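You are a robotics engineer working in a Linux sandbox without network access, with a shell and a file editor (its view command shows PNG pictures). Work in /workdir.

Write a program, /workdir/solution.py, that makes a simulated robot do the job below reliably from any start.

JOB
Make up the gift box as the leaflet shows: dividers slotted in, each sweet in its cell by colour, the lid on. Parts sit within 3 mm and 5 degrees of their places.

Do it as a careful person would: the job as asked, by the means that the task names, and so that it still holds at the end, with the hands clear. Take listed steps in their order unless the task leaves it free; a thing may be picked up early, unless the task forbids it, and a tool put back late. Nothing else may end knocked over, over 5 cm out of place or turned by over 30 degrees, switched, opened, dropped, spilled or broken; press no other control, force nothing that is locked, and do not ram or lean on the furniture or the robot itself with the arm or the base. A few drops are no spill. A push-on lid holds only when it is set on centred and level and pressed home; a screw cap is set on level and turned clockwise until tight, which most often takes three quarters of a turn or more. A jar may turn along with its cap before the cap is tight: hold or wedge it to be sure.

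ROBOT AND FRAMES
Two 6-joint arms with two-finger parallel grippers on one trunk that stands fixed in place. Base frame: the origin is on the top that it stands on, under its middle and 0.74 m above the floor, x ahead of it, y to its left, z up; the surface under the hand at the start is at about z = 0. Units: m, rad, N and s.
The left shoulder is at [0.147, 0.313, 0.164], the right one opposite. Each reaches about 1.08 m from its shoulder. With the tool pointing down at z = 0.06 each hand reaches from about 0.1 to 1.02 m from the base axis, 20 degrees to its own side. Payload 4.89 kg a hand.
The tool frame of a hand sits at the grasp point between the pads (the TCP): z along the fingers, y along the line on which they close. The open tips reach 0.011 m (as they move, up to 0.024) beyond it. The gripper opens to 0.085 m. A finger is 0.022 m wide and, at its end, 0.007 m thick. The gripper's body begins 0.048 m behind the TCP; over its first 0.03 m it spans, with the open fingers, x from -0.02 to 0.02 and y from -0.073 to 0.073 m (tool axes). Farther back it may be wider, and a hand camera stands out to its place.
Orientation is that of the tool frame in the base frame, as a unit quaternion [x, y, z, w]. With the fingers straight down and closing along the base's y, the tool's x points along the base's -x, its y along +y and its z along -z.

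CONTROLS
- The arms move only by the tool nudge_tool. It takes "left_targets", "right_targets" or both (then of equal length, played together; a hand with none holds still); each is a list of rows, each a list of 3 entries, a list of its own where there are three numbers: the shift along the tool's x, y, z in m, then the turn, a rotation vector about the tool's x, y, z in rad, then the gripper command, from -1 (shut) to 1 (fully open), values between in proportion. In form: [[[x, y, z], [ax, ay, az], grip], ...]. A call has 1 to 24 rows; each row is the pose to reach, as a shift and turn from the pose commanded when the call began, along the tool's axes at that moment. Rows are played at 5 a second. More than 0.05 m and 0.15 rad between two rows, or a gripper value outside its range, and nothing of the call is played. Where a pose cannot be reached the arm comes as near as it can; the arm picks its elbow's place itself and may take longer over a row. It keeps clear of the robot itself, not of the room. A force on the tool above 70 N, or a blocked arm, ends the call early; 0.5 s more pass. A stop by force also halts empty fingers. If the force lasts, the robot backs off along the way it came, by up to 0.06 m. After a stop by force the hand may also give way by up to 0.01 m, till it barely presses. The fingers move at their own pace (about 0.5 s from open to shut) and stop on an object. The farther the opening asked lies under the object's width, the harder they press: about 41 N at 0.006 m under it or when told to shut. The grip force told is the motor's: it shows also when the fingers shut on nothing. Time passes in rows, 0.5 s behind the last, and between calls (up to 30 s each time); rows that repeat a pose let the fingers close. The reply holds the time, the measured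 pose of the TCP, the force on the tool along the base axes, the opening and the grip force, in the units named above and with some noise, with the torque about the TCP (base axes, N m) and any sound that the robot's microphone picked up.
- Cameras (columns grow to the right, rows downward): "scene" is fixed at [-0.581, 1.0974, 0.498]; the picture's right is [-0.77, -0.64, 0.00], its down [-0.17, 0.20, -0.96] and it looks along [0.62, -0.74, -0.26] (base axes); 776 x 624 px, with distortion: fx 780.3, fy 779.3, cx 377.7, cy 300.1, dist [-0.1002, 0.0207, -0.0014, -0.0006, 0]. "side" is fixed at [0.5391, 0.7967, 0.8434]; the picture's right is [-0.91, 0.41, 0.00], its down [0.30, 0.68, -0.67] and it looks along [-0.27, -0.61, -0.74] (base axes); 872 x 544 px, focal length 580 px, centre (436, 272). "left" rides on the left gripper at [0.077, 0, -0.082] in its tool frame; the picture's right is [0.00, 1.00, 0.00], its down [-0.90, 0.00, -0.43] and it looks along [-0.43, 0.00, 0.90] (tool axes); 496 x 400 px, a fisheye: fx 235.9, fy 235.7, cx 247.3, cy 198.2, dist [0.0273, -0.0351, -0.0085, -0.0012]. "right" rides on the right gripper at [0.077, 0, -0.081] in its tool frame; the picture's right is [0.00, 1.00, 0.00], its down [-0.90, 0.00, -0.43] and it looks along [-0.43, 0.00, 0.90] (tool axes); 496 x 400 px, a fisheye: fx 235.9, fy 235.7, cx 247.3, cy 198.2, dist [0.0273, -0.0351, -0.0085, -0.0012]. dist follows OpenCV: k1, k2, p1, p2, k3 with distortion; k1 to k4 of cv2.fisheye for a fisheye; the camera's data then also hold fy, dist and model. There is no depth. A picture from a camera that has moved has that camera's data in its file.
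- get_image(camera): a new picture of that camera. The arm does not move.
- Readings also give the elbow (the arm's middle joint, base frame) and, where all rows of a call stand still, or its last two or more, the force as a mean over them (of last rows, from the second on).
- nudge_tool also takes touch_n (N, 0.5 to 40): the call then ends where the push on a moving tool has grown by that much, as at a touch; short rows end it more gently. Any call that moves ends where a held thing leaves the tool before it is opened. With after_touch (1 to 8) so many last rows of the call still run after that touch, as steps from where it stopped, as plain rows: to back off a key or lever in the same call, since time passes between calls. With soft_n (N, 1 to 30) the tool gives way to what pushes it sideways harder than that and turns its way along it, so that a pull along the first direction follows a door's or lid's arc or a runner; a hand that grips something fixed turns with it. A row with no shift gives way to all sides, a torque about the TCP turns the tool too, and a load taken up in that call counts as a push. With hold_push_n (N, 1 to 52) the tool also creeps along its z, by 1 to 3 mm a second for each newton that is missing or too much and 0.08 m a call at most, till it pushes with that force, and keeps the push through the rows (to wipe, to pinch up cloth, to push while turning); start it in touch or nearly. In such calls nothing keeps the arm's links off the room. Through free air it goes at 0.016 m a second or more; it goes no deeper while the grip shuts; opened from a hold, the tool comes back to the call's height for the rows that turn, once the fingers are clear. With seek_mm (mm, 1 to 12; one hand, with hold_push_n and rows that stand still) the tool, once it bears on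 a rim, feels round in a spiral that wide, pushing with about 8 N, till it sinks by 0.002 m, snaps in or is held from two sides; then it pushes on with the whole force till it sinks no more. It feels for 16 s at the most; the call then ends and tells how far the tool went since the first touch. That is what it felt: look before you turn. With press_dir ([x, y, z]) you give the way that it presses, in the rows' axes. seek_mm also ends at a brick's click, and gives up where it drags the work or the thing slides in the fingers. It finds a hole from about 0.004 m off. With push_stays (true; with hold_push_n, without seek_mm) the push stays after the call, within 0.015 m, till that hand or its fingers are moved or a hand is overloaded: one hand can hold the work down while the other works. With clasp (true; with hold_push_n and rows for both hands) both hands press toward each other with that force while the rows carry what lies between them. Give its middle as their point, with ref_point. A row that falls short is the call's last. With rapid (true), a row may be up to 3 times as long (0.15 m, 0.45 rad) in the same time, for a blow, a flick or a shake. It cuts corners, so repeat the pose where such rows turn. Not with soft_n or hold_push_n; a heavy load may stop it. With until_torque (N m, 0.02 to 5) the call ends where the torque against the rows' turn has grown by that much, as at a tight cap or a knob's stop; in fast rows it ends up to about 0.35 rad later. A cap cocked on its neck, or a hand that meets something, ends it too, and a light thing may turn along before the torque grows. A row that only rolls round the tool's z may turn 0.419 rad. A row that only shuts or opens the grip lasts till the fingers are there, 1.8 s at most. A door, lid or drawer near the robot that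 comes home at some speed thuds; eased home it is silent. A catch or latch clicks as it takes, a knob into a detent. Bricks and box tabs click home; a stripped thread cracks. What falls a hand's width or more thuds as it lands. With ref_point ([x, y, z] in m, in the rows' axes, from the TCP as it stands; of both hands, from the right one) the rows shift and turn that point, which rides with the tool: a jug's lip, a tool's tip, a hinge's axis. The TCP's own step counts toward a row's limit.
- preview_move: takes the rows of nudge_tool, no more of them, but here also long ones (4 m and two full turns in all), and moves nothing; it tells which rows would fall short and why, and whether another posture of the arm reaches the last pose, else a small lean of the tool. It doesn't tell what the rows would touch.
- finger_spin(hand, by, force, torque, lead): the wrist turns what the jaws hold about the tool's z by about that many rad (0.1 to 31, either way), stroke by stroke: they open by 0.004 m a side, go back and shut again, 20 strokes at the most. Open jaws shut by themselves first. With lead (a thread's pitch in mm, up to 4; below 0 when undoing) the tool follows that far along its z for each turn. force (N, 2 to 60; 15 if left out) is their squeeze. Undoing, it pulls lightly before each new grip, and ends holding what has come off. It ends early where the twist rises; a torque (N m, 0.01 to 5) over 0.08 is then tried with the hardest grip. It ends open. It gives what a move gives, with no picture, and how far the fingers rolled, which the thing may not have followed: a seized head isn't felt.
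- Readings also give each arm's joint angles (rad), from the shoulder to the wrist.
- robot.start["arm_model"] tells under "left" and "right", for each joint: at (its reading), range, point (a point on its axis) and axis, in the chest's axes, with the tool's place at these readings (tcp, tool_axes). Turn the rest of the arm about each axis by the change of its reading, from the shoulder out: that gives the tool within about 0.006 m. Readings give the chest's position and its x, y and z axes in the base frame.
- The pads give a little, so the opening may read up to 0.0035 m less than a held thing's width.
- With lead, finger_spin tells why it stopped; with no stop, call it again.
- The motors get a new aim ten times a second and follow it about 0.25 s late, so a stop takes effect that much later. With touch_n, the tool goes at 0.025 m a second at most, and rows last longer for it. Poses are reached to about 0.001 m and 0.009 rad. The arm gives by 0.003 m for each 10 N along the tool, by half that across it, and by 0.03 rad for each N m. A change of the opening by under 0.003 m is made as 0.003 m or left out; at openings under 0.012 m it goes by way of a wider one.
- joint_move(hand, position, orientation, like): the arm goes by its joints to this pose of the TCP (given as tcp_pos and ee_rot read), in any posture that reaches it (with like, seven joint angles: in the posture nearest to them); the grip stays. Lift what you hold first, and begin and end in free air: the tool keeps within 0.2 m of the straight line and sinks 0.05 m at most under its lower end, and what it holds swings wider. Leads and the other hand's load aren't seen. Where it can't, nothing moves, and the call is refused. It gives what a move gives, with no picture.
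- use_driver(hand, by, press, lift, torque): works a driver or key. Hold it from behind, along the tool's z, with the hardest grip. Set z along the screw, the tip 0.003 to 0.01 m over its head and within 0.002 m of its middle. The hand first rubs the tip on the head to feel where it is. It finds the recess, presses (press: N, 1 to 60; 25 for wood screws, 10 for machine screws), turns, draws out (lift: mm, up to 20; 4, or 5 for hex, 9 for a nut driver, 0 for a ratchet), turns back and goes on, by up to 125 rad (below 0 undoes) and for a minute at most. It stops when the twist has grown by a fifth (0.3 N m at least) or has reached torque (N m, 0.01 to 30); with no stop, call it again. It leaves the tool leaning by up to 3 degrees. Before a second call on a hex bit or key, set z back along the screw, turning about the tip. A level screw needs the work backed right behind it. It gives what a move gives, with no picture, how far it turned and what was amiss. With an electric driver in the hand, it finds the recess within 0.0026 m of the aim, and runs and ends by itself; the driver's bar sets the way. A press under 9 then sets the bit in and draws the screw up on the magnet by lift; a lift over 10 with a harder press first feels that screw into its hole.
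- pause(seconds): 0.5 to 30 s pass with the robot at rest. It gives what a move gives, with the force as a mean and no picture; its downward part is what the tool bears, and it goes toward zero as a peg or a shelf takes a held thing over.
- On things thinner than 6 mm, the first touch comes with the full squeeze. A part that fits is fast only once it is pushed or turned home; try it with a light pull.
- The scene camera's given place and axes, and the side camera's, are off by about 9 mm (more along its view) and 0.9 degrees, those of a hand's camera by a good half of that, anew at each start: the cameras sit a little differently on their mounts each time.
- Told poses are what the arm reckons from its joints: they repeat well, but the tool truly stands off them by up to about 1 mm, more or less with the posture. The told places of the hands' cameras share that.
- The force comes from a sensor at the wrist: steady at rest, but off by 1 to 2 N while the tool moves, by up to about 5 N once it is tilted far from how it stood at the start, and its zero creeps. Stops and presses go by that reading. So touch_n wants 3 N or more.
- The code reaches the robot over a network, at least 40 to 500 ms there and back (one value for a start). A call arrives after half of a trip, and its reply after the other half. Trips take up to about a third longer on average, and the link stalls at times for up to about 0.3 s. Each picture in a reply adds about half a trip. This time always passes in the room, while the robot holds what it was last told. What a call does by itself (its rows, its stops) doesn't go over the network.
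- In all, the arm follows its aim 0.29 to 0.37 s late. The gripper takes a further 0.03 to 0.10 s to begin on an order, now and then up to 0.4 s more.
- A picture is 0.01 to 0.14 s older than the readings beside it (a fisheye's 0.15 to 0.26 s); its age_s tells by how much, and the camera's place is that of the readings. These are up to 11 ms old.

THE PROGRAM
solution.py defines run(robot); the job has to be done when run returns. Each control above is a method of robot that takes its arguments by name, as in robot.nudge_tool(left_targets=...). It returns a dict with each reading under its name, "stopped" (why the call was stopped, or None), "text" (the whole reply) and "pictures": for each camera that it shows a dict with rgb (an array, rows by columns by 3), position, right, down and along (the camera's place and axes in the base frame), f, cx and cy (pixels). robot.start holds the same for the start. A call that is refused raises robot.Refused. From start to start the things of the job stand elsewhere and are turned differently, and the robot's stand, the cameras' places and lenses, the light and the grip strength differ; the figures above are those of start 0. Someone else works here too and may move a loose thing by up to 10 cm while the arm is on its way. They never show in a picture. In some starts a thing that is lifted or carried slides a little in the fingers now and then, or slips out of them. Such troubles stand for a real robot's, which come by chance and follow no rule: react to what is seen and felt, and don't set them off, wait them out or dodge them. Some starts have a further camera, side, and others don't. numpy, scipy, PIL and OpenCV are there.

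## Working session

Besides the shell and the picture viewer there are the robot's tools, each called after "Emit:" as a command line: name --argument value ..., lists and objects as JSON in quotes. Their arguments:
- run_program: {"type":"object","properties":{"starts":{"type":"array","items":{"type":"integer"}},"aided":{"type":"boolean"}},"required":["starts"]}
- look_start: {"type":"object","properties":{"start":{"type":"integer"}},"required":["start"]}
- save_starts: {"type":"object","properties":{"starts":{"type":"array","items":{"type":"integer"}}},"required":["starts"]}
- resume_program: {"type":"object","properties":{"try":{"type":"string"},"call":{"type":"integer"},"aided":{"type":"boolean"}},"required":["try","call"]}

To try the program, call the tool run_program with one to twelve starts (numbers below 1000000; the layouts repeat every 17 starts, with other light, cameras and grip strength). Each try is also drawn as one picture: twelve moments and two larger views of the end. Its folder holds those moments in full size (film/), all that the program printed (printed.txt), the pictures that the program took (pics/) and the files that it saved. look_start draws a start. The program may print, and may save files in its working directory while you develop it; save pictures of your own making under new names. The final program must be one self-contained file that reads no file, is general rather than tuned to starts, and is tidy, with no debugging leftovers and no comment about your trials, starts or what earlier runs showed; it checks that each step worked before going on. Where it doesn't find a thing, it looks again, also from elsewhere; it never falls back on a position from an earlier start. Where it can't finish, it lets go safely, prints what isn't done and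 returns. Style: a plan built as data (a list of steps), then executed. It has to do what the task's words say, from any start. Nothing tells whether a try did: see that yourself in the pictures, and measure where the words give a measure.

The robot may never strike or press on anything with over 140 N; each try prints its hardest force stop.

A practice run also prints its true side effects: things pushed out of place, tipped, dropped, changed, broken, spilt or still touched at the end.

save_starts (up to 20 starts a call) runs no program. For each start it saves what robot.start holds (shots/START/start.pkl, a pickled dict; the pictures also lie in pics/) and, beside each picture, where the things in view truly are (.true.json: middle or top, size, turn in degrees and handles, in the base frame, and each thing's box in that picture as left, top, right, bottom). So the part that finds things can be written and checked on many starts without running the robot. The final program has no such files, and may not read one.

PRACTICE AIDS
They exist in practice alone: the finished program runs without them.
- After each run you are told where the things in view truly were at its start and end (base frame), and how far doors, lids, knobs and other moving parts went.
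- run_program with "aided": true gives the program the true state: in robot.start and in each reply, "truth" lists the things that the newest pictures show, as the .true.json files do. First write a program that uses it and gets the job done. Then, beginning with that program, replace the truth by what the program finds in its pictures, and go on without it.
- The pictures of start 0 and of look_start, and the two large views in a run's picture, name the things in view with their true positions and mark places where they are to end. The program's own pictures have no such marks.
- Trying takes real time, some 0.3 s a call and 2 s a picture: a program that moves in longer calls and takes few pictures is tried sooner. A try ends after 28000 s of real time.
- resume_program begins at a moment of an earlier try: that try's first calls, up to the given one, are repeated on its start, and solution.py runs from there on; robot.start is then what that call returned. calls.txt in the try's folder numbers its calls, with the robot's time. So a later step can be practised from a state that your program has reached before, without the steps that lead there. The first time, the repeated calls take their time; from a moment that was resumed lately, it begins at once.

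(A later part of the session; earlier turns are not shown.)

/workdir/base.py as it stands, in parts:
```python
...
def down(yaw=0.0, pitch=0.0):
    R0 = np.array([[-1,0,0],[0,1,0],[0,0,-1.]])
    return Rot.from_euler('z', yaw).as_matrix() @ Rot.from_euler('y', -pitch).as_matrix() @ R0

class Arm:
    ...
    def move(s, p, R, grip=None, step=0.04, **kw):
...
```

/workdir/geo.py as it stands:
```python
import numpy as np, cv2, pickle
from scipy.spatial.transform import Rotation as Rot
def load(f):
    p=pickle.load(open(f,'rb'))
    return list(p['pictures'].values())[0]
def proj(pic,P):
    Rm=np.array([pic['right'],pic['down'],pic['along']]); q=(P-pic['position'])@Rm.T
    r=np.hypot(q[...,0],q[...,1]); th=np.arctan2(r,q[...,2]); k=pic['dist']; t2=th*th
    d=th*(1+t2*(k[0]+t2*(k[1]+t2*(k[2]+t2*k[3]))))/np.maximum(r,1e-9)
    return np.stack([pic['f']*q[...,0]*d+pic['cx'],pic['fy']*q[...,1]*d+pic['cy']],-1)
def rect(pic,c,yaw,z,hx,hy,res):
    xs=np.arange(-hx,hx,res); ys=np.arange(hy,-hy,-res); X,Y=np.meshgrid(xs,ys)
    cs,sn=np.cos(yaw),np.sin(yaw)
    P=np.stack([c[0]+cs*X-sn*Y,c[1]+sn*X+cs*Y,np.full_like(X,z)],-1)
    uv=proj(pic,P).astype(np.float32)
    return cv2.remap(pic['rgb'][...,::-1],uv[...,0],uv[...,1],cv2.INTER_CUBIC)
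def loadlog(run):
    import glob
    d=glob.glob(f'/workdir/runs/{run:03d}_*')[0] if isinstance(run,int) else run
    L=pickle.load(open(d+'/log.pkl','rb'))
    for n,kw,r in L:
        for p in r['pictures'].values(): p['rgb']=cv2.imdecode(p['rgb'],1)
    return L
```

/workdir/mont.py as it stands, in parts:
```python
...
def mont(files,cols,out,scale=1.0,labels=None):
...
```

```bash
cd /workdir; cat base.py > solution.py; cat >> solution.py <<'E'
def run(robot):
    np.set_printoptions(precision=2,suppress=True,linewidth=200)
    R = Arm(robot,'right')
    R.move([0.345,0.048,0.12],down(0.14))
    a=0.4448
    M=np.array([[0,1,0],[-np.cos(a),0,-np.sin(a)],[-np.sin(a),0,np.cos(a)]]).T
    def meas(r):
        p=robot.get_image(camera='right')['pictures']['right']
        Rc=np.array([p['right'],p['down'],p['along']]).T
        return np.array(r['right_tcp_pos']),Rot.from_matrix(Rc@M.T)
    def go(rows,**kw):
        nonlocal cp,cR
        r=robot.nudge_tool(right_targets=[[list(map(float,d)),list(map(float,t)),0.0] for d,t in rows],**kw)
        d,t=rows[-1]; cp=cp+cR.apply(d); cR=cR*Rot.from_rotvec(t)
        p,Q=meas(r)
        print(len(rows),np.array(d)*1000,np.array(t)*1000,kw,'err',cR.inv().apply(p-cp)*1000,(cR.inv()*Q).as_rotvec()*1000,r['time_s'])
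    r=robot.nudge_tool(right_targets=[[[0,0,0.005*k],[0,0,0],0.0] for k in (1,2,3,4,4)])
    cp,cR=meas(r)
    rng=np.random.default_rng(0)
    for dz,n in [(0.002,1),(0.004,1),(0.008,1),(0.02,1),(0.01,4),(0.04,1)]:
        for sg in (-1,1):
            d=np.r_[rng.uniform(-5e-4,5e-4,2),sg*dz]; t=np.r_[0,rng.uniform(-.004,.004,2)]
            go([(d*k/n,t*k/n) for k in list(range(1,n+1))+[n]])
    for sg in (-1,1):
        d=np.r_[rng.uniform(-5e-4,5e-4,2),sg*0.006]; t=np.r_[0,rng.uniform(-.004,.004,2)]
        go([(d,t)]*2,touch_n=5)
    for k in range(4):
        d=np.r_[rng.uniform(-5e-4,5e-4,2),0]; t=np.r_[0,rng.uniform(-.004,.004,2)]
        go([(d+[0,0,-0.004],t),(d,t),(d,t)])
    for k in range(3):
        d=np.r_[rng.uniform(-5e-4,5e-4,2),0]; t=np.r_[0,rng.uniform(-.004,.004,2)]
        go([(d,t+[0,0,0.03]),(d,t),(d,t)])
    for sg in (1,-1):
        d=np.r_[0.1*sg,0.1*sg,0]; t=np.r_[0,0,1.2*sg]; n=10
        go([(d*k/n,t*k/n) for k in list(range(1,n+1))+[n]])
        go([(np.zeros(3),np.zeros(3))]*3)
        go([(np.r_[0,0,0.005*sg],np.zeros(3))]*2)
E
```

```text
(no output)
```

Emit:
run_program --starts '[0]'

```text
start 0: the program ran to its end; ended at 50 s after 57 calls; force stops 0; side effects: none; picture: runs/006_start0/film.png
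truly, at the start (base frame, m): wooden gift box middle [0.345, 0.048, 0.023], turned 8.0 degrees; long divider middle [0.138, -0.176, 0.02], turned -95.0 degrees; short divider middle [0.206, -0.181, 0.02], turned -95.0 degrees; long divider middle [0.172, -0.178, 0.02], turned -95.0 degrees; short divider middle [0.24, -0.184, 0.02], turned -95.0 degrees; pink mochi sweet middle [0.45, 0.407, 0.02], turned -90.0 degrees; green mochi sweet middle [0.376, 0.48, 0.02], turned -53.0 degrees; purple mochi sweet middle [0.303, 0.332, 0.02], turned -16.0 degrees; white mochi sweet middle [0.376, 0.406, 0.02], turned 21.0 degrees; yellow mochi sweet middle [0.302, 0.48, 0.02], turned 58.0 degrees; white mochi sweet middle [0.451, 0.333, 0.02], turned 95.0 degrees; purple mochi sweet middle [0.377, 0.332, 0.02], turned 132.0 degrees; green mochi sweet middle [0.302, 0.406, 0.02], turned 169.0 degrees; pink mochi sweet middle [0.45, 0.481, 0.02], turned -154.0 degrees; clear lid middle [0.48, -0.245, 0.016], turned 9.0 degrees; gift box leaflet middle [0.625, 0.159, 0.133], turned -89.0 degrees
truly, at the end (base frame, m): wooden gift box middle [0.345, 0.048, 0.023], turned 8.0 degrees; long divider middle [0.138, -0.176, 0.02], turned -95.0 degrees; short divider middle [0.206, -0.181, 0.02], turned -95.0 degrees; long divider middle [0.172, -0.178, 0.02], turned -95.0 degrees; short divider middle [0.24, -0.184, 0.02], turned -95.0 degrees; pink mochi sweet middle [0.45, 0.407, 0.02], turned -90.0 degrees; green mochi sweet middle [0.376, 0.48, 0.02], turned -53.0 degrees; purple mochi sweet middle [0.303, 0.332, 0.02], turned -16.0 degrees; white mochi sweet middle [0.376, 0.406, 0.02], turned 21.0 degrees; yellow mochi sweet middle [0.302, 0.48, 0.02], turned 58.0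 degrees; white mochi sweet middle [0.451, 0.333, 0.02], turned 95.0 degrees; purple mochi sweet middle [0.377, 0.332, 0.02], turned 132.0 degrees; green mochi sweet middle [0.302, 0.406, 0.02], turned 169.0 degrees; pink mochi sweet middle [0.45, 0.481, 0.02], turned -154.0 degrees; clear lid middle [0.48, -0.245, 0.016], turned 9.0 degrees; divider holder middle [0.189, -0.18, 0.009], turned -95.0 degrees
2 [ 0.14 -0.23 -2.  ] [ 0.   -3.67 -3.87] {} err [-0.12  0.03  0.  ] [ 0.    3.57 -4.98] 5.3
2 [0.31 0.41 2.  ] [0.   0.85 1.84] {} err [ 0.21  0.21 -0.  ] [ 0.04  3.01 -6.79] 6.7
2 [ 0.04  0.44 -4.  ] [ 0.    2.53 -3.98] {} err [0.3  0.09 0.39] [-0.07  0.07 -2.37] 8.2
2 [ 0.36 -0.47  4.  ] [ 0.    1.84 -2.59] {} err [ 0.56 -0.15  0.1 ] [ 0.08 -1.45  0.15] 9.6
2 [ 0.36  0.04 -8.  ] [ 0.   -1.6  -0.62] {} err [ 0.39 -0.18  0.39] [-0.03 -0.01  0.35] 11.0
2 [-0.47 -0.38  8.  ] [0.   1.36 1.18] {} err [ 0.8  0.1 -0.1] [ 0.26 -1.04 -0.53] 12.4
2 [  0.12  -0.12 -20.  ] [0.   3.98 3.85] {} err [0.43 0.24 0.7 ] [-3.77  3.29 -3.97] 13.8
2 [ 0.19  0.15 20.  ] [ 0.    1.51 -0.89] {} err [ 0.63 -0.01 -0.1 ] [-3.69  1.65 -3.82] 15.3
5 [ -0.36   0.22 -10.  ] [ 0.    0.2  -1.52] {} err [0.14 0.33 0.4 ] [-3.78  1.62 -1.84] 17.5
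5 [-0.01  0.39 10.  ] [ 0.    3.47 -1.14] {} err [ 0.13 -0.14 -0.1 ] [-3.87 -1.66 -0.77] 19.5
2 [  0.07  -0.18 -40.  ] [ 0.    0.75 -1.3 ] {} err [ 0.23  0.13 -0.  ] [-1.38  2.   -7.96] 20.9
2 [-0.11  0.39 40.  ] [ 0.   -2.18  0.99] {} err [ 0.33 -0.32 -0.  ] [-1.56  3.92 -9.03] 22.6
2 [-0.42  0.33 -6.  ] [ 0.    2.3  -2.09] {'touch_n': 5} err [ 0.05 -0.47  0.49] [-1.17  1.9  -7.38] 24.1
2 [ 0.38 -0.44  6.  ] [ 0.   -1.31 -2.8 ] {'touch_n': 5} err [ 0.5  -0.49  0.1 ] [-1.68  3.24 -4.44] 25.5
3 [-0.05  0.3   0.  ] [ 0.   -2.15 -3.58] {} err [ 0.46 -0.8  -0.  ] [-1.69  5.43 -0.85] 27.1
3 [-0.1 -0.3  0. ] [ 0.   -3.27  0.64] {} err [ 0.54 -0.4  -0.2 ] [-6.23  1.03 -1.18] 28.7
3 [-0.2   0.17  0.  ] [ 0.   -2.4   3.54] {} err [ 0.62 -0.49 -0.01] [-6.21  3.51 -4.65] 30.4
3 [-0.13 -0.39  0.  ] [0.   1.03 3.42] {} err [ 0.65 -0.02  0.09] [-6.2   2.49 -8.06] 32.0
3 [-0.06  0.45  0.  ] [ 0.  -0.  -0.6] {} err [ 0.71 -0.47 -0.01] [-6.32  2.39 -5.26] 33.6
3 [0.12 0.5  0.  ] [ 0.    3.59 -0.32] {} err [1.13 0.13 0.2 ] [-1.32  6.65 -0.66] 35.3
3 [ 0.26 -0.    0.  ] [0.   0.23 2.29] {} err [0.88 0.13 0.2 ] [-1.39  6.36 -4.45] 36.9
11 [100. 100.   0.] [   0.    0. 1200.] {} err [ 0.17 -0.78 -0.13] [ 2.56  3.06 -2.22] 40.1
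3 [0. 0. 0.] [0. 0. 0.] {} err [ 0.12 -0.7  -0.23] [ 2.52  3.16 -2.75] 41.7
2 [0. 0. 5.] [0. 0. 0.] {} err [ 0.04 -0.95 -0.13] [ 2.49  3.1  -2.83] 43.3
11 [-100. -100.    0.] [    0.     0. -1200.] {} err [ 0.88 -0.57  0.18] [-3.49  3.87 -2.29] 46.5
3 [0. 0. 0.] [0. 0. 0.] {} err [ 0.88 -0.57  0.18] [-3.33  4.   -1.67] 48.1
2 [ 0.  0. -5.] [0. 0. 0.] {} err [ 1.09 -0.46  0.19] [-2.98  4.14 -1.41] 49.5
```

```bash
cd /workdir; cat runs/006*/printed.txt
```

```text
2 [ 0.14 -0.23 -2.  ] [ 0.   -3.67 -3.87] {} err [-0.12  0.03  0.  ] [ 0.    3.57 -4.98] 5.3
2 [0.31 0.41 2.  ] [0.   0.85 1.84] {} err [ 0.21  0.21 -0.  ] [ 0.04  3.01 -6.79] 6.7
2 [ 0.04  0.44 -4.  ] [ 0.    2.53 -3.98] {} err [0.3  0.09 0.39] [-0.07  0.07 -2.37] 8.2
2 [ 0.36 -0.47  4.  ] [ 0.    1.84 -2.59] {} err [ 0.56 -0.15  0.1 ] [ 0.08 -1.45  0.15] 9.6
2 [ 0.36  0.04 -8.  ] [ 0.   -1.6  -0.62] {} err [ 0.39 -0.18  0.39] [-0.03 -0.01  0.35] 11.0
2 [-0.47 -0.38  8.  ] [0.   1.36 1.18] {} err [ 0.8  0.1 -0.1] [ 0.26 -1.04 -0.53] 12.4
2 [  0.12  -0.12 -20.  ] [0.   3.98 3.85] {} err [0.43 0.24 0.7 ] [-3.77  3.29 -3.97] 13.8
2 [ 0.19  0.15 20.  ] [ 0.    1.51 -0.89] {} err [ 0.63 -0.01 -0.1 ] [-3.69  1.65 -3.82] 15.3
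5 [ -0.36   0.22 -10.  ] [ 0.    0.2  -1.52] {} err [0.14 0.33 0.4 ] [-3.78  1.62 -1.84] 17.5
5 [-0.01  0.39 10.  ] [ 0.    3.47 -1.14] {} err [ 0.13 -0.14 -0.1 ] [-3.87 -1.66 -0.77] 19.5
2 [  0.07  -0.18 -40.  ] [ 0.    0.75 -1.3 ] {} err [ 0.23  0.13 -0.  ] [-1.38  2.   -7.96] 20.9
2 [-0.11  0.39 40.  ] [ 0.   -2.18  0.99] {} err [ 0.33 -0.32 -0.  ] [-1.56  3.92 -9.03] 22.6
2 [-0.42  0.33 -6.  ] [ 0.    2.3  -2.09] {'touch_n': 5} err [ 0.05 -0.47  0.49] [-1.17  1.9  -7.38] 24.1
2 [ 0.38 -0.44  6.  ] [ 0.   -1.31 -2.8 ] {'touch_n': 5} err [ 0.5  -0.49  0.1 ] [-1.68  3.24 -4.44] 25.5
3 [-0.05  0.3   0.  ] [ 0.   -2.15 -3.58] {} err [ 0.46 -0.8  -0.  ] [-1.69  5.43 -0.85] 27.1
3 [-0.1 -0.3  0. ] [ 0.   -3.27  0.64] {} err [ 0.54 -0.4  -0.2 ] [-6.23  1.03 -1.18] 28.7
3 [-0.2   0.17  0.  ] [ 0.   -2.4   3.54] {} err [ 0.62 -0.49 -0.01] [-6.21  3.51 -4.65] 30.4
3 [-0.13 -0.39  0.  ] [0.   1.03 3.42] {} err [ 0.65 -0.02  0.09] [-6.2   2.49 -8.06] 32.0
3 [-0.06  0.45  0.  ] [ 0.  -0.  -0.6] {} err [ 0.71 -0.47 -0.01] [-6.32  2.39 -5.26] 33.6
3 [0.12 0.5  0.  ] [ 0.    3.59 -0.32] {} err [1.13 0.13 0.2 ] [-1.32  6.65 -0.66] 35.3
3 [ 0.26 -0.    0.  ] [0.   0.23 2.29] {} err [0.88 0.13 0.2 ] [-1.39  6.36 -4.45] 36.9
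11 [100. 100.   0.] [   0.    0. 1200.] {} err [ 0.17 -0.78 -0.13] [ 2.56  3.06 -2.22] 40.1
3 [0. 0. 0.] [0. 0. 0.] {} err [ 0.12 -0.7  -0.23] [ 2.52  3.16 -2.75] 41.7
2 [0. 0. 5.] [0. 0. 0.] {} err [ 0.04 -0.95 -0.13] [ 2.49  3.1  -2.83] 43.3
11 [-100. -100.    0.] [    0.     0. -1200.] {} err [ 0.88 -0.57  0.18] [-3.49  3.87 -2.29] 46.5
3 [0. 0. 0.] [0. 0. 0.] {} err [ 0.88 -0.57  0.18] [-3.33  4.   -1.67] 48.1
2 [ 0.  0. -5.] [0. 0. 0.] {} err [ 1.09 -0.46  0.19] [-2.98  4.14 -1.41] 49.5
```

```bash
cd /workdir; cat base.py > solution.py; cat >> solution.py <<'E'
def run(robot):
    np.set_printoptions(precision=2,suppress=True,linewidth=200)
    R = Arm(robot,'right')
    R.move([0.345,0.048,0.12],down(0.14))
    a=0.4448
    M=np.array([[0,1,0],[-np.cos(a),0,-np.sin(a)],[-np.sin(a),0,np.cos(a)]]).T
    def meas(r,pic=True):
        if not pic: return np.array(r['right_tcp_pos']),Rot.from_quat(r['right_ee_rot'])
        p=robot.get_image(camera='right')['pictures']['right']
        Rc=np.array([p['right'],p['down'],p['along']]).T
        return np.array(r['right_tcp_pos']),Rot.from_matrix(Rc@M.T)
    def go(rows,pic=True,**kw):
        nonlocal cp,cR
        r=robot.nudge_tool(right_targets=[[list(map(float,d)),list(map(float,t)),0.0] for d,t in rows],**kw)
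        d,t=rows[-1]; cp=cp+cR.apply(d); cR=cR*Rot.from_rotvec(t)
        p,Q=meas(r,pic)
        print('cmd',R0.inv().apply(cp-p0)*1000,(R0.inv()*cR).as_rotvec()*1000,'got',R0.inv().apply(p-p0)*1000,(R0.inv()*Q).as_rotvec()*1000,r['right_joint angles'])
    r=robot.nudge_tool(right_targets=[[[0,0,0.005*k],[0,0,0],0.0] for k in (1,2,3,4,4)])
    cp,cR=meas(r); p0,R0=cp,cR
    z=np.zeros(3)
    for ax in (2,1):
        for sg,n in ((1,12),(-1,12)):
            for k in range(n):
                t=z.copy(); t[ax]=sg*0.002; go([(z,t)]*2)
        print()
    for ax in (0,2):
        for sg,n in ((1,14),(-1,14)):
            for k in range(n):
                t=z.copy(); t[ax]=sg*0.0002; go([(t,z)]*2,False)
        print()
E
```

```text
(no output)
```

Emit:
run_program --starts '[0]' --aided true

```text
start 0: the program ran to its end; ended at 138 s after 155 calls; force stops 0; side effects: none; picture: runs/007_start0/film.png
truly, at the start (base frame, m): wooden gift box middle [0.345, 0.048, 0.023], turned 8.0 degrees; long divider middle [0.138, -0.176, 0.02], turned -95.0 degrees; short divider middle [0.206, -0.181, 0.02], turned -95.0 degrees; long divider middle [0.172, -0.178, 0.02], turned -95.0 degrees; short divider middle [0.24, -0.184, 0.02], turned -95.0 degrees; pink mochi sweet middle [0.45, 0.407, 0.02], turned -90.0 degrees; green mochi sweet middle [0.376, 0.48, 0.02], turned -53.0 degrees; purple mochi sweet middle [0.303, 0.332, 0.02], turned -16.0 degrees; white mochi sweet middle [0.376, 0.406, 0.02], turned 21.0 degrees; yellow mochi sweet middle [0.302, 0.48, 0.02], turned 58.0 degrees; white mochi sweet middle [0.451, 0.333, 0.02], turned 95.0 degrees; purple mochi sweet middle [0.377, 0.332, 0.02], turned 132.0 degrees; green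 mochi sweet middle [0.302, 0.406, 0.02], turned 169.0 degrees; pink mochi sweet middle [0.45, 0.481, 0.02], turned -154.0 degrees; clear lid middle [0.48, -0.245, 0.016], turned 9.0 degrees; gift box leaflet middle [0.625, 0.159, 0.133], turned -89.0 degrees
truly, at the end (base frame, m): wooden gift box middle [0.345, 0.048, 0.023], turned 8.0 degrees; long divider middle [0.138, -0.176, 0.02], turned -95.0 degrees; short divider middle [0.206, -0.181, 0.02], turned -95.0 degrees; long divider middle [0.172, -0.178, 0.02], turned -95.0 degrees; short divider middle [0.24, -0.184, 0.02], turned -95.0 degrees; pink mochi sweet middle [0.45, 0.407, 0.02], turned -90.0 degrees; green mochi sweet middle [0.376, 0.48, 0.02], turned -53.0 degrees; purple mochi sweet middle [0.303, 0.332, 0.02], turned -16.0 degrees; white mochi sweet middle [0.376, 0.406, 0.02], turned 21.0 degrees; yellow mochi sweet middle [0.302, 0.48, 0.02], turned 58.0 degrees; white mochi sweet middle [0.451, 0.333, 0.02], turned 95.0 degrees; purple mochi sweet middle [0.377, 0.332, 0.02], turned 132.0 degrees; green mochi sweet middle [0.302, 0.406, 0.02], turned 169.0 degrees; pink mochi sweet middle [0.45, 0.481, 0.02], turned -154.0 degrees; clear lid middle [0.48, -0.245, 0.016], turned 9.0 degrees; divider holder middle [0.189, -0.18, 0.009], turned -95.0 degrees
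75 -0.71] [0.778, 0.276, 0.0, 1.929, 2.206, 1.574, 0.642]
cmd [-0.  -0.   1.8] [0. 0. 0.] got [ 0.26 -0.36  2.6 ] [ 0.02 -0.75 -0.71] [0.778, 0.278, 0.0, 1.93, 2.208, 1.574, 0.642]
cmd [-0. -0.  2.] [0. 0. 0.] got [ 0.26 -0.36  2.5 ] [ 0.02 -0.75 -0.71] [0.778, 0.278, 0.0, 1.93, 2.208, 1.574, 0.642]
cmd [-0.  -0.   2.2] [0. 0. 0.] got [ 0.26 -0.36  2.6 ] [ 0.02 -0.75 -0.71] [0.778, 0.278, 0.0, 1.93, 2.208, 1.574, 0.642]
cmd [-0.  -0.   2.4] [0. 0. 0.] got [ 0.26 -0.36  2.6 ] [ 0.02 -0.75 -0.71] [0.778, 0.278, 0.0, 1.93, 2.208, 1.574, 0.642]
cmd [-0.  -0.   2.6] [0. 0. 0.] got [ 0.26 -0.36  2.6 ] [ 0.02 -0.75 -0.71] [0.778, 0.278, 0.0, 1.93, 2.208, 1.574, 0.642]
cmd [-0.  -0.   2.8] [0. 0. 0.] got [ 0.26 -0.36  2.6 ] [ 0.02 -0.75 -0.71] [0.778, 0.278, 0.0, 1.93, 2.208, 1.574, 0.642]
cmd [-0.  -0.   2.6] [0. 0. 0.] got [ 0.26 -0.36  2.6 ] [ 0.02 -0.75 -0.71] [0.778, 0.278, 0.0, 1.93, 2.208, 1.574, 0.642]
cmd [-0.  -0.   2.4] [0. 0. 0.] got [ 0.26 -0.36  2.6 ] [ 0.02 -0.75 -0.71] [0.778, 0.278, 0.0, 1.93, 2.208, 1.574, 0.642]
cmd [-0.  -0.   2.2] [0. 0. 0.] got [ 0.26 -0.36  2.6 ] [ 0.02 -0.75 -0.71] [0.778, 0.278, 0.0, 1.93, 2.208, 1.574, 0.642]
cmd [-0. -0.  2.] [0. 0. 0.] got [ 0.26 -0.36  2.6 ] [ 0.02 -0.75 -0.71] [0.778, 0.278, 0.0, 1.93, 2.208, 1.574, 0.642]
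cmd [-0.  -0.   1.8] [0. 0. 0.] got [ 0.26 -0.36  2.6 ] [ 0.02 -0.75 -0.71] [0.778, 0.278, 0.0, 1.93, 2.208, 1.574, 0.642]
cmd [-0.  -0.   1.6] [0. 0. 0.] got [ 0.26 -0.36  2.6 ] [ 0.02 -0.75 -0.71] [0.778, 0.278, 0.0, 1.93, 2.208, 1.574, 0.642]
cmd [-0.  -0.   1.4] [0. 0. 0.] got [ 0.06 -0.39  1.5 ] [ 0.02 -0.75 -0.71] [0.778, 0.276, 0.0, 1.929, 2.206, 1.574, 0.642]
cmd [-0.  -0.   1.2] [0. 0. 0.] got [ 0.06 -0.39  1.6 ] [ 0.02 -0.75 -0.71] [0.778, 0.276, 0.0, 1.929, 2.206, 1.574, 0.642]
cmd [-0. -0.  1.] [0. 0. 0.] got [ 0.06 -0.39  1.6 ] [ 0.02 -0.75 -0.71] [0.778, 0.276, 0.0, 1.929, 2.206, 1.574, 0.642]
cmd [-0.  -0.   0.8] [0. 0. 0.] got [ 0.06 -0.39  1.6 ] [ 0.02 -0.75 -0.71] [0.778, 0.276, 0.0, 1.929, 2.206, 1.574, 0.642]
cmd [-0.  -0.   0.6] [0. 0. 0.] got [ 0.06 -0.39  1.6 ] [ 0.02 -0.75 -0.71] [0.778, 0.276, 0.0, 1.929, 2.206, 1.574, 0.642]
cmd [-0.  -0.   0.4] [0. 0. 0.] got [0.44 0.47 0.6 ] [ 0.02 -0.75 -0.71] [0.78, 0.276, 0.0, 1.927, 2.203, 1.574, 0.644]
cmd [-0.  -0.   0.2] [0. 0. 0.] got [0.44 0.47 0.6 ] [ 0.02 -0.75 -0.71] [0.78, 0.276, 0.0, 1.927, 2.203, 1.574, 0.644]
cmd [0. 0. 0.] [0. 0. 0.] got [0.44 0.47 0.6 ] [ 0.02 -0.75 -0.71] [0.78, 0.276, 0.0, 1.927, 2.203, 1.574, 0.644]
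```

```bash
cd /workdir; cat runs/007*/printed.txt
```

```text
cmd [0. 0. 0.] [-0.  0.  2.] got [0. 0. 0.] [-0.05  0.    0.  ] [0.778, 0.274, 0.0, 1.927, 2.201, 1.574, 0.642]
cmd [0. 0. 0.] [-0.  0.  4.] got [0. 0. 0.] [-0.03  0.   -0.04] [0.778, 0.274, 0.0, 1.927, 2.201, 1.574, 0.642]
cmd [0. 0. 0.] [0. 0. 6.] got [0. 0. 0.] [-0.05  0.    0.  ] [0.778, 0.274, 0.0, 1.927, 2.201, 1.574, 0.642]
cmd [0. 0. 0.] [0. 0. 8.] got [0. 0. 0.] [-0.05  0.    0.  ] [0.778, 0.274, 0.0, 1.927, 2.201, 1.574, 0.642]
cmd [0. 0. 0.] [ 0.  0. 10.] got [0. 0. 0.] [-0.05  0.    0.  ] [0.778, 0.274, 0.0, 1.927, 2.201, 1.574, 0.642]
cmd [0. 0. 0.] [ 0.  0. 12.] got [0. 0. 0.] [0.19 0.02 8.55] [0.778, 0.274, 0.0, 1.927, 2.201, 1.574, 0.651]
cmd [0. 0. 0.] [ 0.  0. 14.] got [0. 0. 0.] [0.21 0.02 8.5 ] [0.778, 0.274, 0.0, 1.927, 2.201, 1.574, 0.651]
cmd [0. 0. 0.] [ 0.  0. 16.] got [0. 0. 0.] [0.17 0.01 8.48] [0.778, 0.274, 0.0, 1.927, 2.201, 1.574, 0.651]
cmd [0. 0. 0.] [ 0.  0. 18.] got [0. 0. 0.] [0.21 0.02 8.5 ] [0.778, 0.274, 0.0, 1.927, 2.201, 1.574, 0.651]
cmd [0. 0. 0.] [ 0.  0. 20.] got [0. 0. 0.] [ 0.29 -0.02 17.29] [0.778, 0.274, 0.0, 1.927, 2.201, 1.574, 0.66]
cmd [0. 0. 0.] [ 0.  0. 22.] got [0. 0. 0.] [ 0.2  -0.07 17.27] [0.778, 0.274, 0.0, 1.927, 2.201, 1.574, 0.66]
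cmd [0. 0. 0.] [ 0.  0. 24.] got [0. 0. 0.] [ 0.2  -0.07 17.27] [0.778, 0.274, 0.0, 1.927, 2.201, 1.574, 0.66]
cmd [0. 0. 0.] [ 0.  0. 22.] got [0. 0. 0.] [ 0.2  -0.07 17.27] [0.778, 0.274, 0.0, 1.927, 2.201, 1.574, 0.66]
cmd [0. 0. 0.] [ 0.  0. 20.] got [0. 0. 0.] [ 0.25 -0.03 17.27] [0.778, 0.274, 0.0, 1.927, 2.201, 1.574, 0.66]
cmd [0. 0. 0.] [ 0.  0. 18.] got [0. 0. 0.] [ 0.2  -0.07 17.27] [0.778, 0.274, 0.0, 1.927, 2.201, 1.574, 0.66]
cmd [0. 0. 0.] [ 0.  0. 16.] got [0.  0.  0.1] [0.4  0.33 8.65] [0.778, 0.274, 0.0, 1.927, 2.201, 1.574, 0.651]
cmd [0. 0. 0.] [ 0.  0. 14.] got [ 0.01 -0.1   0.  ] [0.38 0.32 8.75] [0.778, 0.274, 0.0, 1.927, 2.201, 1.574, 0.651]
cmd [0. 0. 0.] [ 0.  0. 12.] got [0. 0. 0.] [0.39 0.23 8.76] [0.778, 0.274, 0.0, 1.927, 2.201, 1.574, 0.651]
cmd [0. 0. 0.] [ 0.  0. 10.] got [0. 0. 0.] [0.38 0.32 8.75] [0.778, 0.274, 0.0, 1.927, 2.201, 1.574, 0.651]
cmd [0. 0. 0.] [0. 0. 8.] got [0. 0. 0.] [0.38 0.32 8.75] [0.778, 0.274, 0.0, 1.927, 2.201, 1.574, 0.651]
cmd [0. 0. 0.] [0. 0. 6.] got [0.  0.  0.1] [ 0.16 -0.03 -0.27] [0.778, 0.274, 0.0, 1.927, 2.203, 1.574, 0.642]
cmd [0. 0. 0.] [0. 0. 4.] got [ 0.01 -0.1   0.1 ] [ 0.16 -0.03 -0.27] [0.778, 0.274, 0.0, 1.927, 2.203, 1.574, 0.642]
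cmd [0. 0. 0.] [0. 0. 2.] got [0.  0.  0.1] [ 0.16 -0.03 -0.27] [0.778, 0.274, 0.0, 1.927, 2.203, 1.574, 0.642]
cmd [0. 0. 0.] [ 0.  0. -0.] got [ 0.01 -0.1   0.1 ] [ 0.14 -0.03 -0.22] [0.778, 0.274, 0.0, 1.927, 2.203, 1.574, 0.642]

cmd [0. 0. 0.] [ 0.  2. -0.] got [ 0.01 -0.1   0.1 ] [ 0.16 -0.07 -0.27] [0.778, 0.274, 0.0, 1.927, 2.203, 1.574, 0.642]
cmd [0. 0. 0.] [ 0.  4. -0.] got [ 0.01 -0.1   0.1 ] [ 0.16 -0.03 -0.27] [0.778, 0.274, 0.0, 1.927, 2.203, 1.574, 0.642]
cmd [0. 0. 0.] [ 0.  6. -0.] got [-0.2  -0.03  0.1 ] [-2.77 11.81  0.21] [0.773, 0.276, 0.0, 1.922, 2.19, 1.566, 0.637]
cmd [0. 0. 0.] [0. 8. 0.] got [-0.18 -0.13  0.1 ] [-2.69 11.68  0.11] [0.773, 0.276, 0.0, 1.922, 2.19, 1.566, 0.637]
cmd [0. 0. 0.] [ 0. 10.  0.] got [-0.09 -0.11  0.1 ] [-2.64 11.71  0.14] [0.773, 0.276, 0.0, 1.922, 2.19, 1.566, 0.637]
cmd [0. 0. 0.] [ 0. 12.  0.] got [-0.18 -0.13  0.1 ] [-2.64 11.69  0.14] [0.773, 0.276, 0.0, 1.922, 2.19, 1.566, 0.637]
cmd [0. 0. 0.] [ 0. 14.  0.] got [-0.09 -0.11  0.1 ] [-2.64 11.69  0.14] [0.773, 0.276, 0.0, 1.922, 2.19, 1.566, 0.637]
cmd [0. 0. 0.] [ 0. 16.  0.] got [-0.09 -0.11  0.1 ] [-2.64 11.71  0.14] [0.773, 0.276, 0.0, 1.922, 2.19, 1.566, 0.637]
cmd [0. 0. 0.] [ 0. 18.  0.] got [0.49 0.87 0.1 ] [ 2.05 20.1   0.05] [0.775, 0.279, 0.0, 1.915, 2.178, 1.564, 0.639]
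cmd [0. 0. 0.] [ 0. 20.  0.] got [ 0.39  0.86 -0.  ] [ 1.94 19.98  0.13] [0.775, 0.279, 0.0, 1.915, 2.178, 1.564, 0.639]
cmd [0. 0. 0.] [ 0. 22.  0.] got [ 0.39  0.86 -0.  ] [ 1.94 19.96  0.07] [0.775, 0.279, 0.0, 1.915, 2.178, 1.564, 0.639]
cmd [0. 0. 0.] [ 0. 24.  0.] got [ 0.3   0.75 -0.  ] [-5.46 23.93  0.06] [0.771, 0.278, 0.0, 1.916, 2.18, 1.555, 0.635]
cmd [0. 0. 0.] [ 0. 22.  0.] got [ 0.3   0.75 -0.  ] [-5.42 23.98  0.08] [0.771, 0.278, 0.0, 1.916, 2.18, 1.555, 0.635]
cmd [0. 0. 0.] [ 0. 20.  0.] got [ 0.3   0.75 -0.  ] [-5.38 24.04  0.08] [0.771, 0.278, 0.0, 1.916, 2.18, 1.555, 0.635]
cmd [0. 0. 0.] [ 0. 18.  0.] got [ 0.3   0.75 -0.  ] [-5.42 24.    0.08] [0.771, 0.278, 0.0, 1.916, 2.18, 1.555, 0.635]
cmd [0. 0. 0.] [ 0. 16.  0.] got [ 0.3   0.75 -0.  ] [-5.42 23.98  0.08] [0.771, 0.278, 0.0, 1.916, 2.18, 1.555, 0.635]
cmd [0. 0. 0.] [ 0. 14.  0.] got [ 0.5   0.77 -0.  ] [-3.16 11.72  0.12] [0.775, 0.276, 0.0, 1.922, 2.19, 1.566, 0.639]
cmd [0. 0. 0.] [ 0. 12.  0.] got [ 0.5   0.77 -0.  ] [-3.17 11.81  0.11] [0.775, 0.276, 0.0, 1.922, 2.19, 1.566, 0.639]
cmd [0. 0. 0.] [ 0. 10.  0.] got [ 0.5   0.77 -0.  ] [-3.17 11.81  0.11] [0.775, 0.276, 0.0, 1.922, 2.19, 1.566, 0.639]
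cmd [0. 0. 0.] [ 0.  8. -0.] got [ 0.5   0.77 -0.  ] [-3.16 11.72  0.12] [0.775, 0.276, 0.0, 1.922, 2.19, 1.566, 0.639]
cmd [0. 0. 0.] [ 0.  6. -0.] got [ 0.5   0.77 -0.  ] [-3.16 11.72  0.12] [0.775, 0.276, 0.0, 1.922, 2.19, 1.566, 0.639]
cmd [0. 0. 0.] [ 0.  4. -0.] got [ 0.5   0.77 -0.  ] [-3.17 11.76  0.11] [0.775, 0.276, 0.0, 1.922, 2.19, 1.566, 0.639]
cmd [0. 0. 0.] [ 0.  2. -0.] got [ 0.05 -0.4   0.  ] [-0.22 -0.03 -0.19] [0.778, 0.274, 0.0, 1.927, 2.203, 1.574, 0.642]
cmd [0. 0. 0.] [0. 0. 0.] got [ 0.04 -0.3   0.  ] [-0.25  0.19 -0.09] [0.778, 0.274, 0.0, 1.927, 2.203, 1.574, 0.642]

cmd [0.2 0.  0. ] [0. 0. 0.] got [ 0.04 -0.3   0.  ] [ 0.02 -0.75 -0.71] [0.778, 0.274, 0.0, 1.927, 2.203, 1.574, 0.642]
cmd [0.4 0.  0. ] [0. 0. 0.] got [1.39 0.19 0.2 ] [ 0.02 -0.75 -0.71] [0.78, 0.272, 0.0, 1.929, 2.203, 1.574, 0.644]
cmd [0.6 0.  0. ] [0. 0. 0.] got [1.39 0.19 0.2 ] [ 0.02 -0.75 -0.71] [0.78, 0.272, 0.0, 1.929, 2.203, 1.574, 0.644]
cmd [0.8 0.  0. ] [0. 0. 0.] got [1.39 0.19 0.2 ] [ 0.02 -0.75 -0.71] [0.78, 0.272, 0.0, 1.929, 2.203, 1.574, 0.644]
cmd [1. 0. 0.] [0. 0. 0.] got [1.39 0.19 0.2 ] [ 0.02 -0.75 -0.71] [0.78, 0.272, 0.0, 1.929, 2.203, 1.574, 0.644]
cmd [1.2 0.  0. ] [0. 0. 0.] got [1.39 0.19 0.2 ] [ 0.02 -0.75 -0.71] [0.78, 0.272, 0.0, 1.929, 2.203, 1.574, 0.644]
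cmd [1.4 0.  0. ] [0. 0. 0.] got [1.39 0.19 0.2 ] [ 0.02 -0.75 -0.71] [0.78, 0.272, 0.0, 1.929, 2.203, 1.574, 0.644]
cmd [1.6 0.  0. ] [0. 0. 0.] got [1.39 0.19 0.2 ] [ 0.02 -0.75 -0.71] [0.78, 0.272, 0.0, 1.929, 2.203, 1.574, 0.644]
cmd [1.8 0.  0. ] [0. 0. 0.] got [ 2.37 -0.38  0.29] [ 0.02 -0.75 -0.71] [0.78, 0.271, 0.0, 1.932, 2.204, 1.574, 0.644]
cmd [2. 0. 0.] [0. 0. 0.] got [ 2.28 -0.4   0.29] [ 0.02 -0.75 -0.71] [0.78, 0.271, 0.0, 1.932, 2.204, 1.574, 0.644]
cmd [2.2 0.  0. ] [0. 0. 0.] got [2.89 0.29 0.29] [ 0.02 -0.75 -0.71] [0.782, 0.272, 0.0, 1.93, 2.203, 1.574, 0.646]
cmd [2.4 0.  0. ] [0. 0. 0.] got [2.89 0.29 0.19] [ 0.02 -0.75 -0.71] [0.782, 0.272, 0.0, 1.93, 2.203, 1.574, 0.646]
cmd [2.6 0.  0. ] [0. 0. 0.] got [2.89 0.29 0.19] [ 0.02 -0.75 -0.71] [0.782, 0.272, 0.0, 1.93, 2.203, 1.574, 0.646]
cmd [2.8 0.  0. ] [0. 0. 0.] got [ 3.66 -0.21  0.29] [ 0.02 -0.75 -0.71] [0.782, 0.269, 0.0, 1.934, 2.204, 1.574, 0.646]
cmd [2.6 0.  0. ] [0. 0. 0.] got [ 3.66 -0.21  0.29] [ 0.02 -0.75 -0.71] [0.782, 0.269, 0.0, 1.934, 2.204, 1.574, 0.646]
cmd [2.4 0.  0. ] [0. 0. 0.] got [2.78 0.38 0.29] [ 0.02 -0.75 -0.71] [0.782, 0.272, 0.0, 1.93, 2.204, 1.574, 0.646]
cmd [2.2 0.  0. ] [0. 0. 0.] got [2.78 0.38 0.29] [ 0.02 -0.75 -0.71] [0.782, 0.272, 0.0, 1.93, 2.204, 1.574, 0.646]
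cmd [2. 0. 0.] [0. 0. 0.] got [2.78 0.38 0.29] [ 0.02 -0.75 -0.71] [0.782, 0.272, 0.0, 1.93, 2.204, 1.574, 0.646]
cmd [1.8 0.  0. ] [0. 0. 0.] got [2.78 0.38 0.29] [ 0.02 -0.75 -0.71] [0.782, 0.272, 0.0, 1.93, 2.204, 1.574, 0.646]
cmd [1.6 0.  0. ] [0. 0. 0.] got [ 2.22 -0.71  0.29] [ 0.02 -0.75 -0.71] [0.78, 0.271, 0.0, 1.932, 2.204, 1.574, 0.644]
cmd [1.4 0.  0. ] [0. 0. 0.] got [ 2.32 -0.69  0.29] [ 0.02 -0.75 -0.71] [0.78, 0.271, 0.0, 1.932, 2.204, 1.574, 0.644]
cmd [1.2 0.  0. ] [0. 0. 0.] got [1.5 0.1 0.3] [ 0.02 -0.75 -0.71] [0.78, 0.272, 0.0, 1.929, 2.203, 1.574, 0.644]
cmd [1. 0. 0.] [0. 0. 0.] got [1.5 0.1 0.3] [ 0.02 -0.75 -0.71] [0.78, 0.272, 0.0, 1.929, 2.203, 1.574, 0.644]
cmd [0.8 0.  0. ] [0. 0. 0.] got [1.5 0.1 0.3] [ 0.02 -0.75 -0.71] [0.78, 0.272, 0.0, 1.929, 2.203, 1.574, 0.644]
cmd [0.6 0.  0. ] [0. 0. 0.] got [1.5 0.1 0.3] [ 0.02 -0.75 -0.71] [0.78, 0.272, 0.0, 1.929, 2.203, 1.574, 0.644]
cmd [0.4 0.  0. ] [0. 0. 0.] got [1.5 0.1 0.3] [ 0.02 -0.75 -0.71] [0.78, 0.272, 0.0, 1.929, 2.203, 1.574, 0.644]
cmd [0.2 0.  0. ] [0. 0. 0.] got [1.5 0.1 0.3] [ 0.02 -0.75 -0.71] [0.78, 0.272, 0.0, 1.929, 2.203, 1.574, 0.644]
cmd [0. 0. 0.] [0. 0. 0.] got [0.53 0.58 0.4 ] [ 0.02 -0.75 -0.71] [0.78, 0.276, 0.0, 1.927, 2.203, 1.574, 0.644]

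cmd [-0.  -0.   0.2] [0. 0. 0.] got [0.53 0.58 0.4 ] [ 0.02 -0.75 -0.71] [0.78, 0.276, 0.0, 1.927, 2.203, 1.574, 0.644]
cmd [-0.  -0.   0.4] [0. 0. 0.] got [0.51 0.68 0.4 ] [ 0.02 -0.75 -0.71] [0.78, 0.276, 0.0, 1.927, 2.203, 1.574, 0.644]
cmd [-0.  -0.   0.6] [0. 0. 0.] got [0.51 0.68 0.4 ] [ 0.02 -0.75 -0.71] [0.78, 0.276, 0.0, 1.927, 2.203, 1.574, 0.644]
cmd [-0.  -0.   0.8] [0. 0. 0.] got [ 0.16 -0.38  1.7 ] [ 0.02 -0.75 -0.71] [0.777, 0.276, 0.0, 1.929, 2.206, 1.574, 0.642]
cmd [-0. -0.  1.] [0. 0. 0.] got [ 0.16 -0.38  1.6 ] [ 0.02 -0.75 -0.71] [0.778, 0.276, 0.0, 1.929, 2.206, 1.574, 0.642]
cmd [-0.  -0.   1.2] [0. 0. 0.] got [ 0.16 -0.38  1.6 ] [ 0.02 -0.75 -0.71] [0.778, 0.276, 0.0, 1.929, 2.206, 1.574, 0.642]
cmd [-0.  -0.   1.4] [0. 0. 0.] got [ 0.16 -0.38  1.6 ] [ 0.02 -0.75 -0.71] [0.778, 0.276, 0.0, 1.929, 2.206, 1.574, 0.642]
cmd [-0.  -0.   1.6] [0. 0. 0.] got [ 0.16 -0.38  1.6 ] [ 0.02 -0.75 -0.71] [0.778, 0.276, 0.0, 1.929, 2.206, 1.574, 0.642]
cmd [-0.  -0.   1.8] [0. 0. 0.] got [ 0.26 -0.36  2.6 ] [ 0.02 -0.75 -0.71] [0.778, 0.278, 0.0, 1.93, 2.208, 1.574, 0.642]
cmd [-0. -0.  2.] [0. 0. 0.] got [ 0.26 -0.36  2.5 ] [ 0.02 -0.75 -0.71] [0.778, 0.278, 0.0, 1.93, 2.208, 1.574, 0.642]
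cmd [-0.  -0.   2.2] [0. 0. 0.] got [ 0.26 -0.36  2.6 ] [ 0.02 -0.75 -0.71] [0.778, 0.278, 0.0, 1.93, 2.208, 1.574, 0.642]
cmd [-0.  -0.   2.4] [0. 0. 0.] got [ 0.26 -0.36  2.6 ] [ 0.02 -0.75 -0.71] [0.778, 0.278, 0.0, 1.93, 2.208, 1.574, 0.642]
cmd [-0.  -0.   2.6] [0. 0. 0.] got [ 0.26 -0.36  2.6 ] [ 0.02 -0.75 -0.71] [0.778, 0.278, 0.0, 1.93, 2.208, 1.574, 0.642]
cmd [-0.  -0.   2.8] [0. 0. 0.] got [ 0.26 -0.36  2.6 ] [ 0.02 -0.75 -0.71] [0.778, 0.278, 0.0, 1.93, 2.208, 1.574, 0.642]
cmd [-0.  -0.   2.6] [0. 0. 0.] got [ 0.26 -0.36  2.6 ] [ 0.02 -0.75 -0.71] [0.778, 0.278, 0.0, 1.93, 2.208, 1.574, 0.642]
cmd [-0.  -0.   2.4] [0. 0. 0.] got [ 0.26 -0.36  2.6 ] [ 0.02 -0.75 -0.71] [0.778, 0.278, 0.0, 1.93, 2.208, 1.574, 0.642]
cmd [-0.  -0.   2.2] [0. 0. 0.] got [ 0.26 -0.36  2.6 ] [ 0.02 -0.75 -0.71] [0.778, 0.278, 0.0, 1.93, 2.208, 1.574, 0.642]
cmd [-0. -0.  2.] [0. 0. 0.] got [ 0.26 -0.36  2.6 ] [ 0.02 -0.75 -0.71] [0.778, 0.278, 0.0, 1.93, 2.208, 1.574, 0.642]
cmd [-0.  -0.   1.8] [0. 0. 0.] got [ 0.26 -0.36  2.6 ] [ 0.02 -0.75 -0.71] [0.778, 0.278, 0.0, 1.93, 2.208, 1.574, 0.642]
cmd [-0.  -0.   1.6] [0. 0. 0.] got [ 0.26 -0.36  2.6 ] [ 0.02 -0.75 -0.71] [0.778, 0.278, 0.0, 1.93, 2.208, 1.574, 0.642]
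cmd [-0.  -0.   1.4] [0. 0. 0.] got [ 0.06 -0.39  1.5 ] [ 0.02 -0.75 -0.71] [0.778, 0.276, 0.0, 1.929, 2.206, 1.574, 0.642]
cmd [-0.  -0.   1.2] [0. 0. 0.] got [ 0.06 -0.39  1.6 ] [ 0.02 -0.75 -0.71] [0.778, 0.276, 0.0, 1.929, 2.206, 1.574, 0.642]
cmd [-0. -0.  1.] [0. 0. 0.] got [ 0.06 -0.39  1.6 ] [ 0.02 -0.75 -0.71] [0.778, 0.276, 0.0, 1.929, 2.206, 1.574, 0.642]
cmd [-0.  -0.   0.8] [0. 0. 0.] got [ 0.06 -0.39  1.6 ] [ 0.02 -0.75 -0.71] [0.778, 0.276, 0.0, 1.929, 2.206, 1.574, 0.642]
cmd [-0.  -0.   0.6] [0. 0. 0.] got [ 0.06 -0.39  1.6 ] [ 0.02 -0.75 -0.71] [0.778, 0.276, 0.0, 1.929, 2.206, 1.574, 0.642]
cmd [-0.  -0.   0.4] [0. 0. 0.] got [0.44 0.47 0.6 ] [ 0.02 -0.75 -0.71] [0.78, 0.276, 0.0, 1.927, 2.203, 1.574, 0.644]
cmd [-0.  -0.   0.2] [0. 0. 0.] got [0.44 0.47 0.6 ] [ 0.02 -0.75 -0.71] [0.78, 0.276, 0.0, 1.927, 2.203, 1.574, 0.644]
cmd [0. 0. 0.] [0. 0. 0.] got [0.44 0.47 0.6 ] [ 0.02 -0.75 -0.71] [0.78, 0.276, 0.0, 1.927, 2.203, 1.574, 0.644]
```

```bash
cd /workdir; python3 -c "
from geo import *; from mont import *
L=loadlog('runs/005_start11')
ims=[(255*(L[i][2]['pictures']['right']['rgb'][...,::-1]/255)**0.6).astype(np.uint8) for i in (58,61,64,70,73,76)]
mont(ims,3,'v/a.png',1.0)
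import json,glob
out=[]
for s in range(17):
    st=pickle.load(open(f'shots/{s}/start.pkl','rb')); lf=None
    for f in glob.glob(f'shots/{s}/pics/*.true.json'):
        for t in json.load(open(f))['things']:
            if 'leaflet' in t['name']: lf=t
    if lf is None: lf={'centre':{1:[0.62,0.185],2:[0.575,0.165]}[s],'yaw':-90}
    y=np.radians(lf['yaw']); u=np.array([np.cos(y),np.sin(y),0]); b=np.array([-u[1],u[0],0])
    o=np.r_[lf['centre'][:2],0]-0.0965*b; up=b*0.55+np.array([0,0,0.835])
    A,B=np.meshgrid(np.arange(0.0,0.21,0.001),np.arange(0.13,-0.01,-0.001))
    uv=proj(st['pictures']['right'],o+A[...,None]*u+B[...,None]*up).astype(np.float32)
    out.append(cv2.remap(st['pictures']['right']['rgb'][...,::-1],uv[...,0],uv[...,1],cv2.INTER_CUBIC))
mont(out,6,'v/b.png',1.3,list(range(17)))
"
```

```text
(no output)
```

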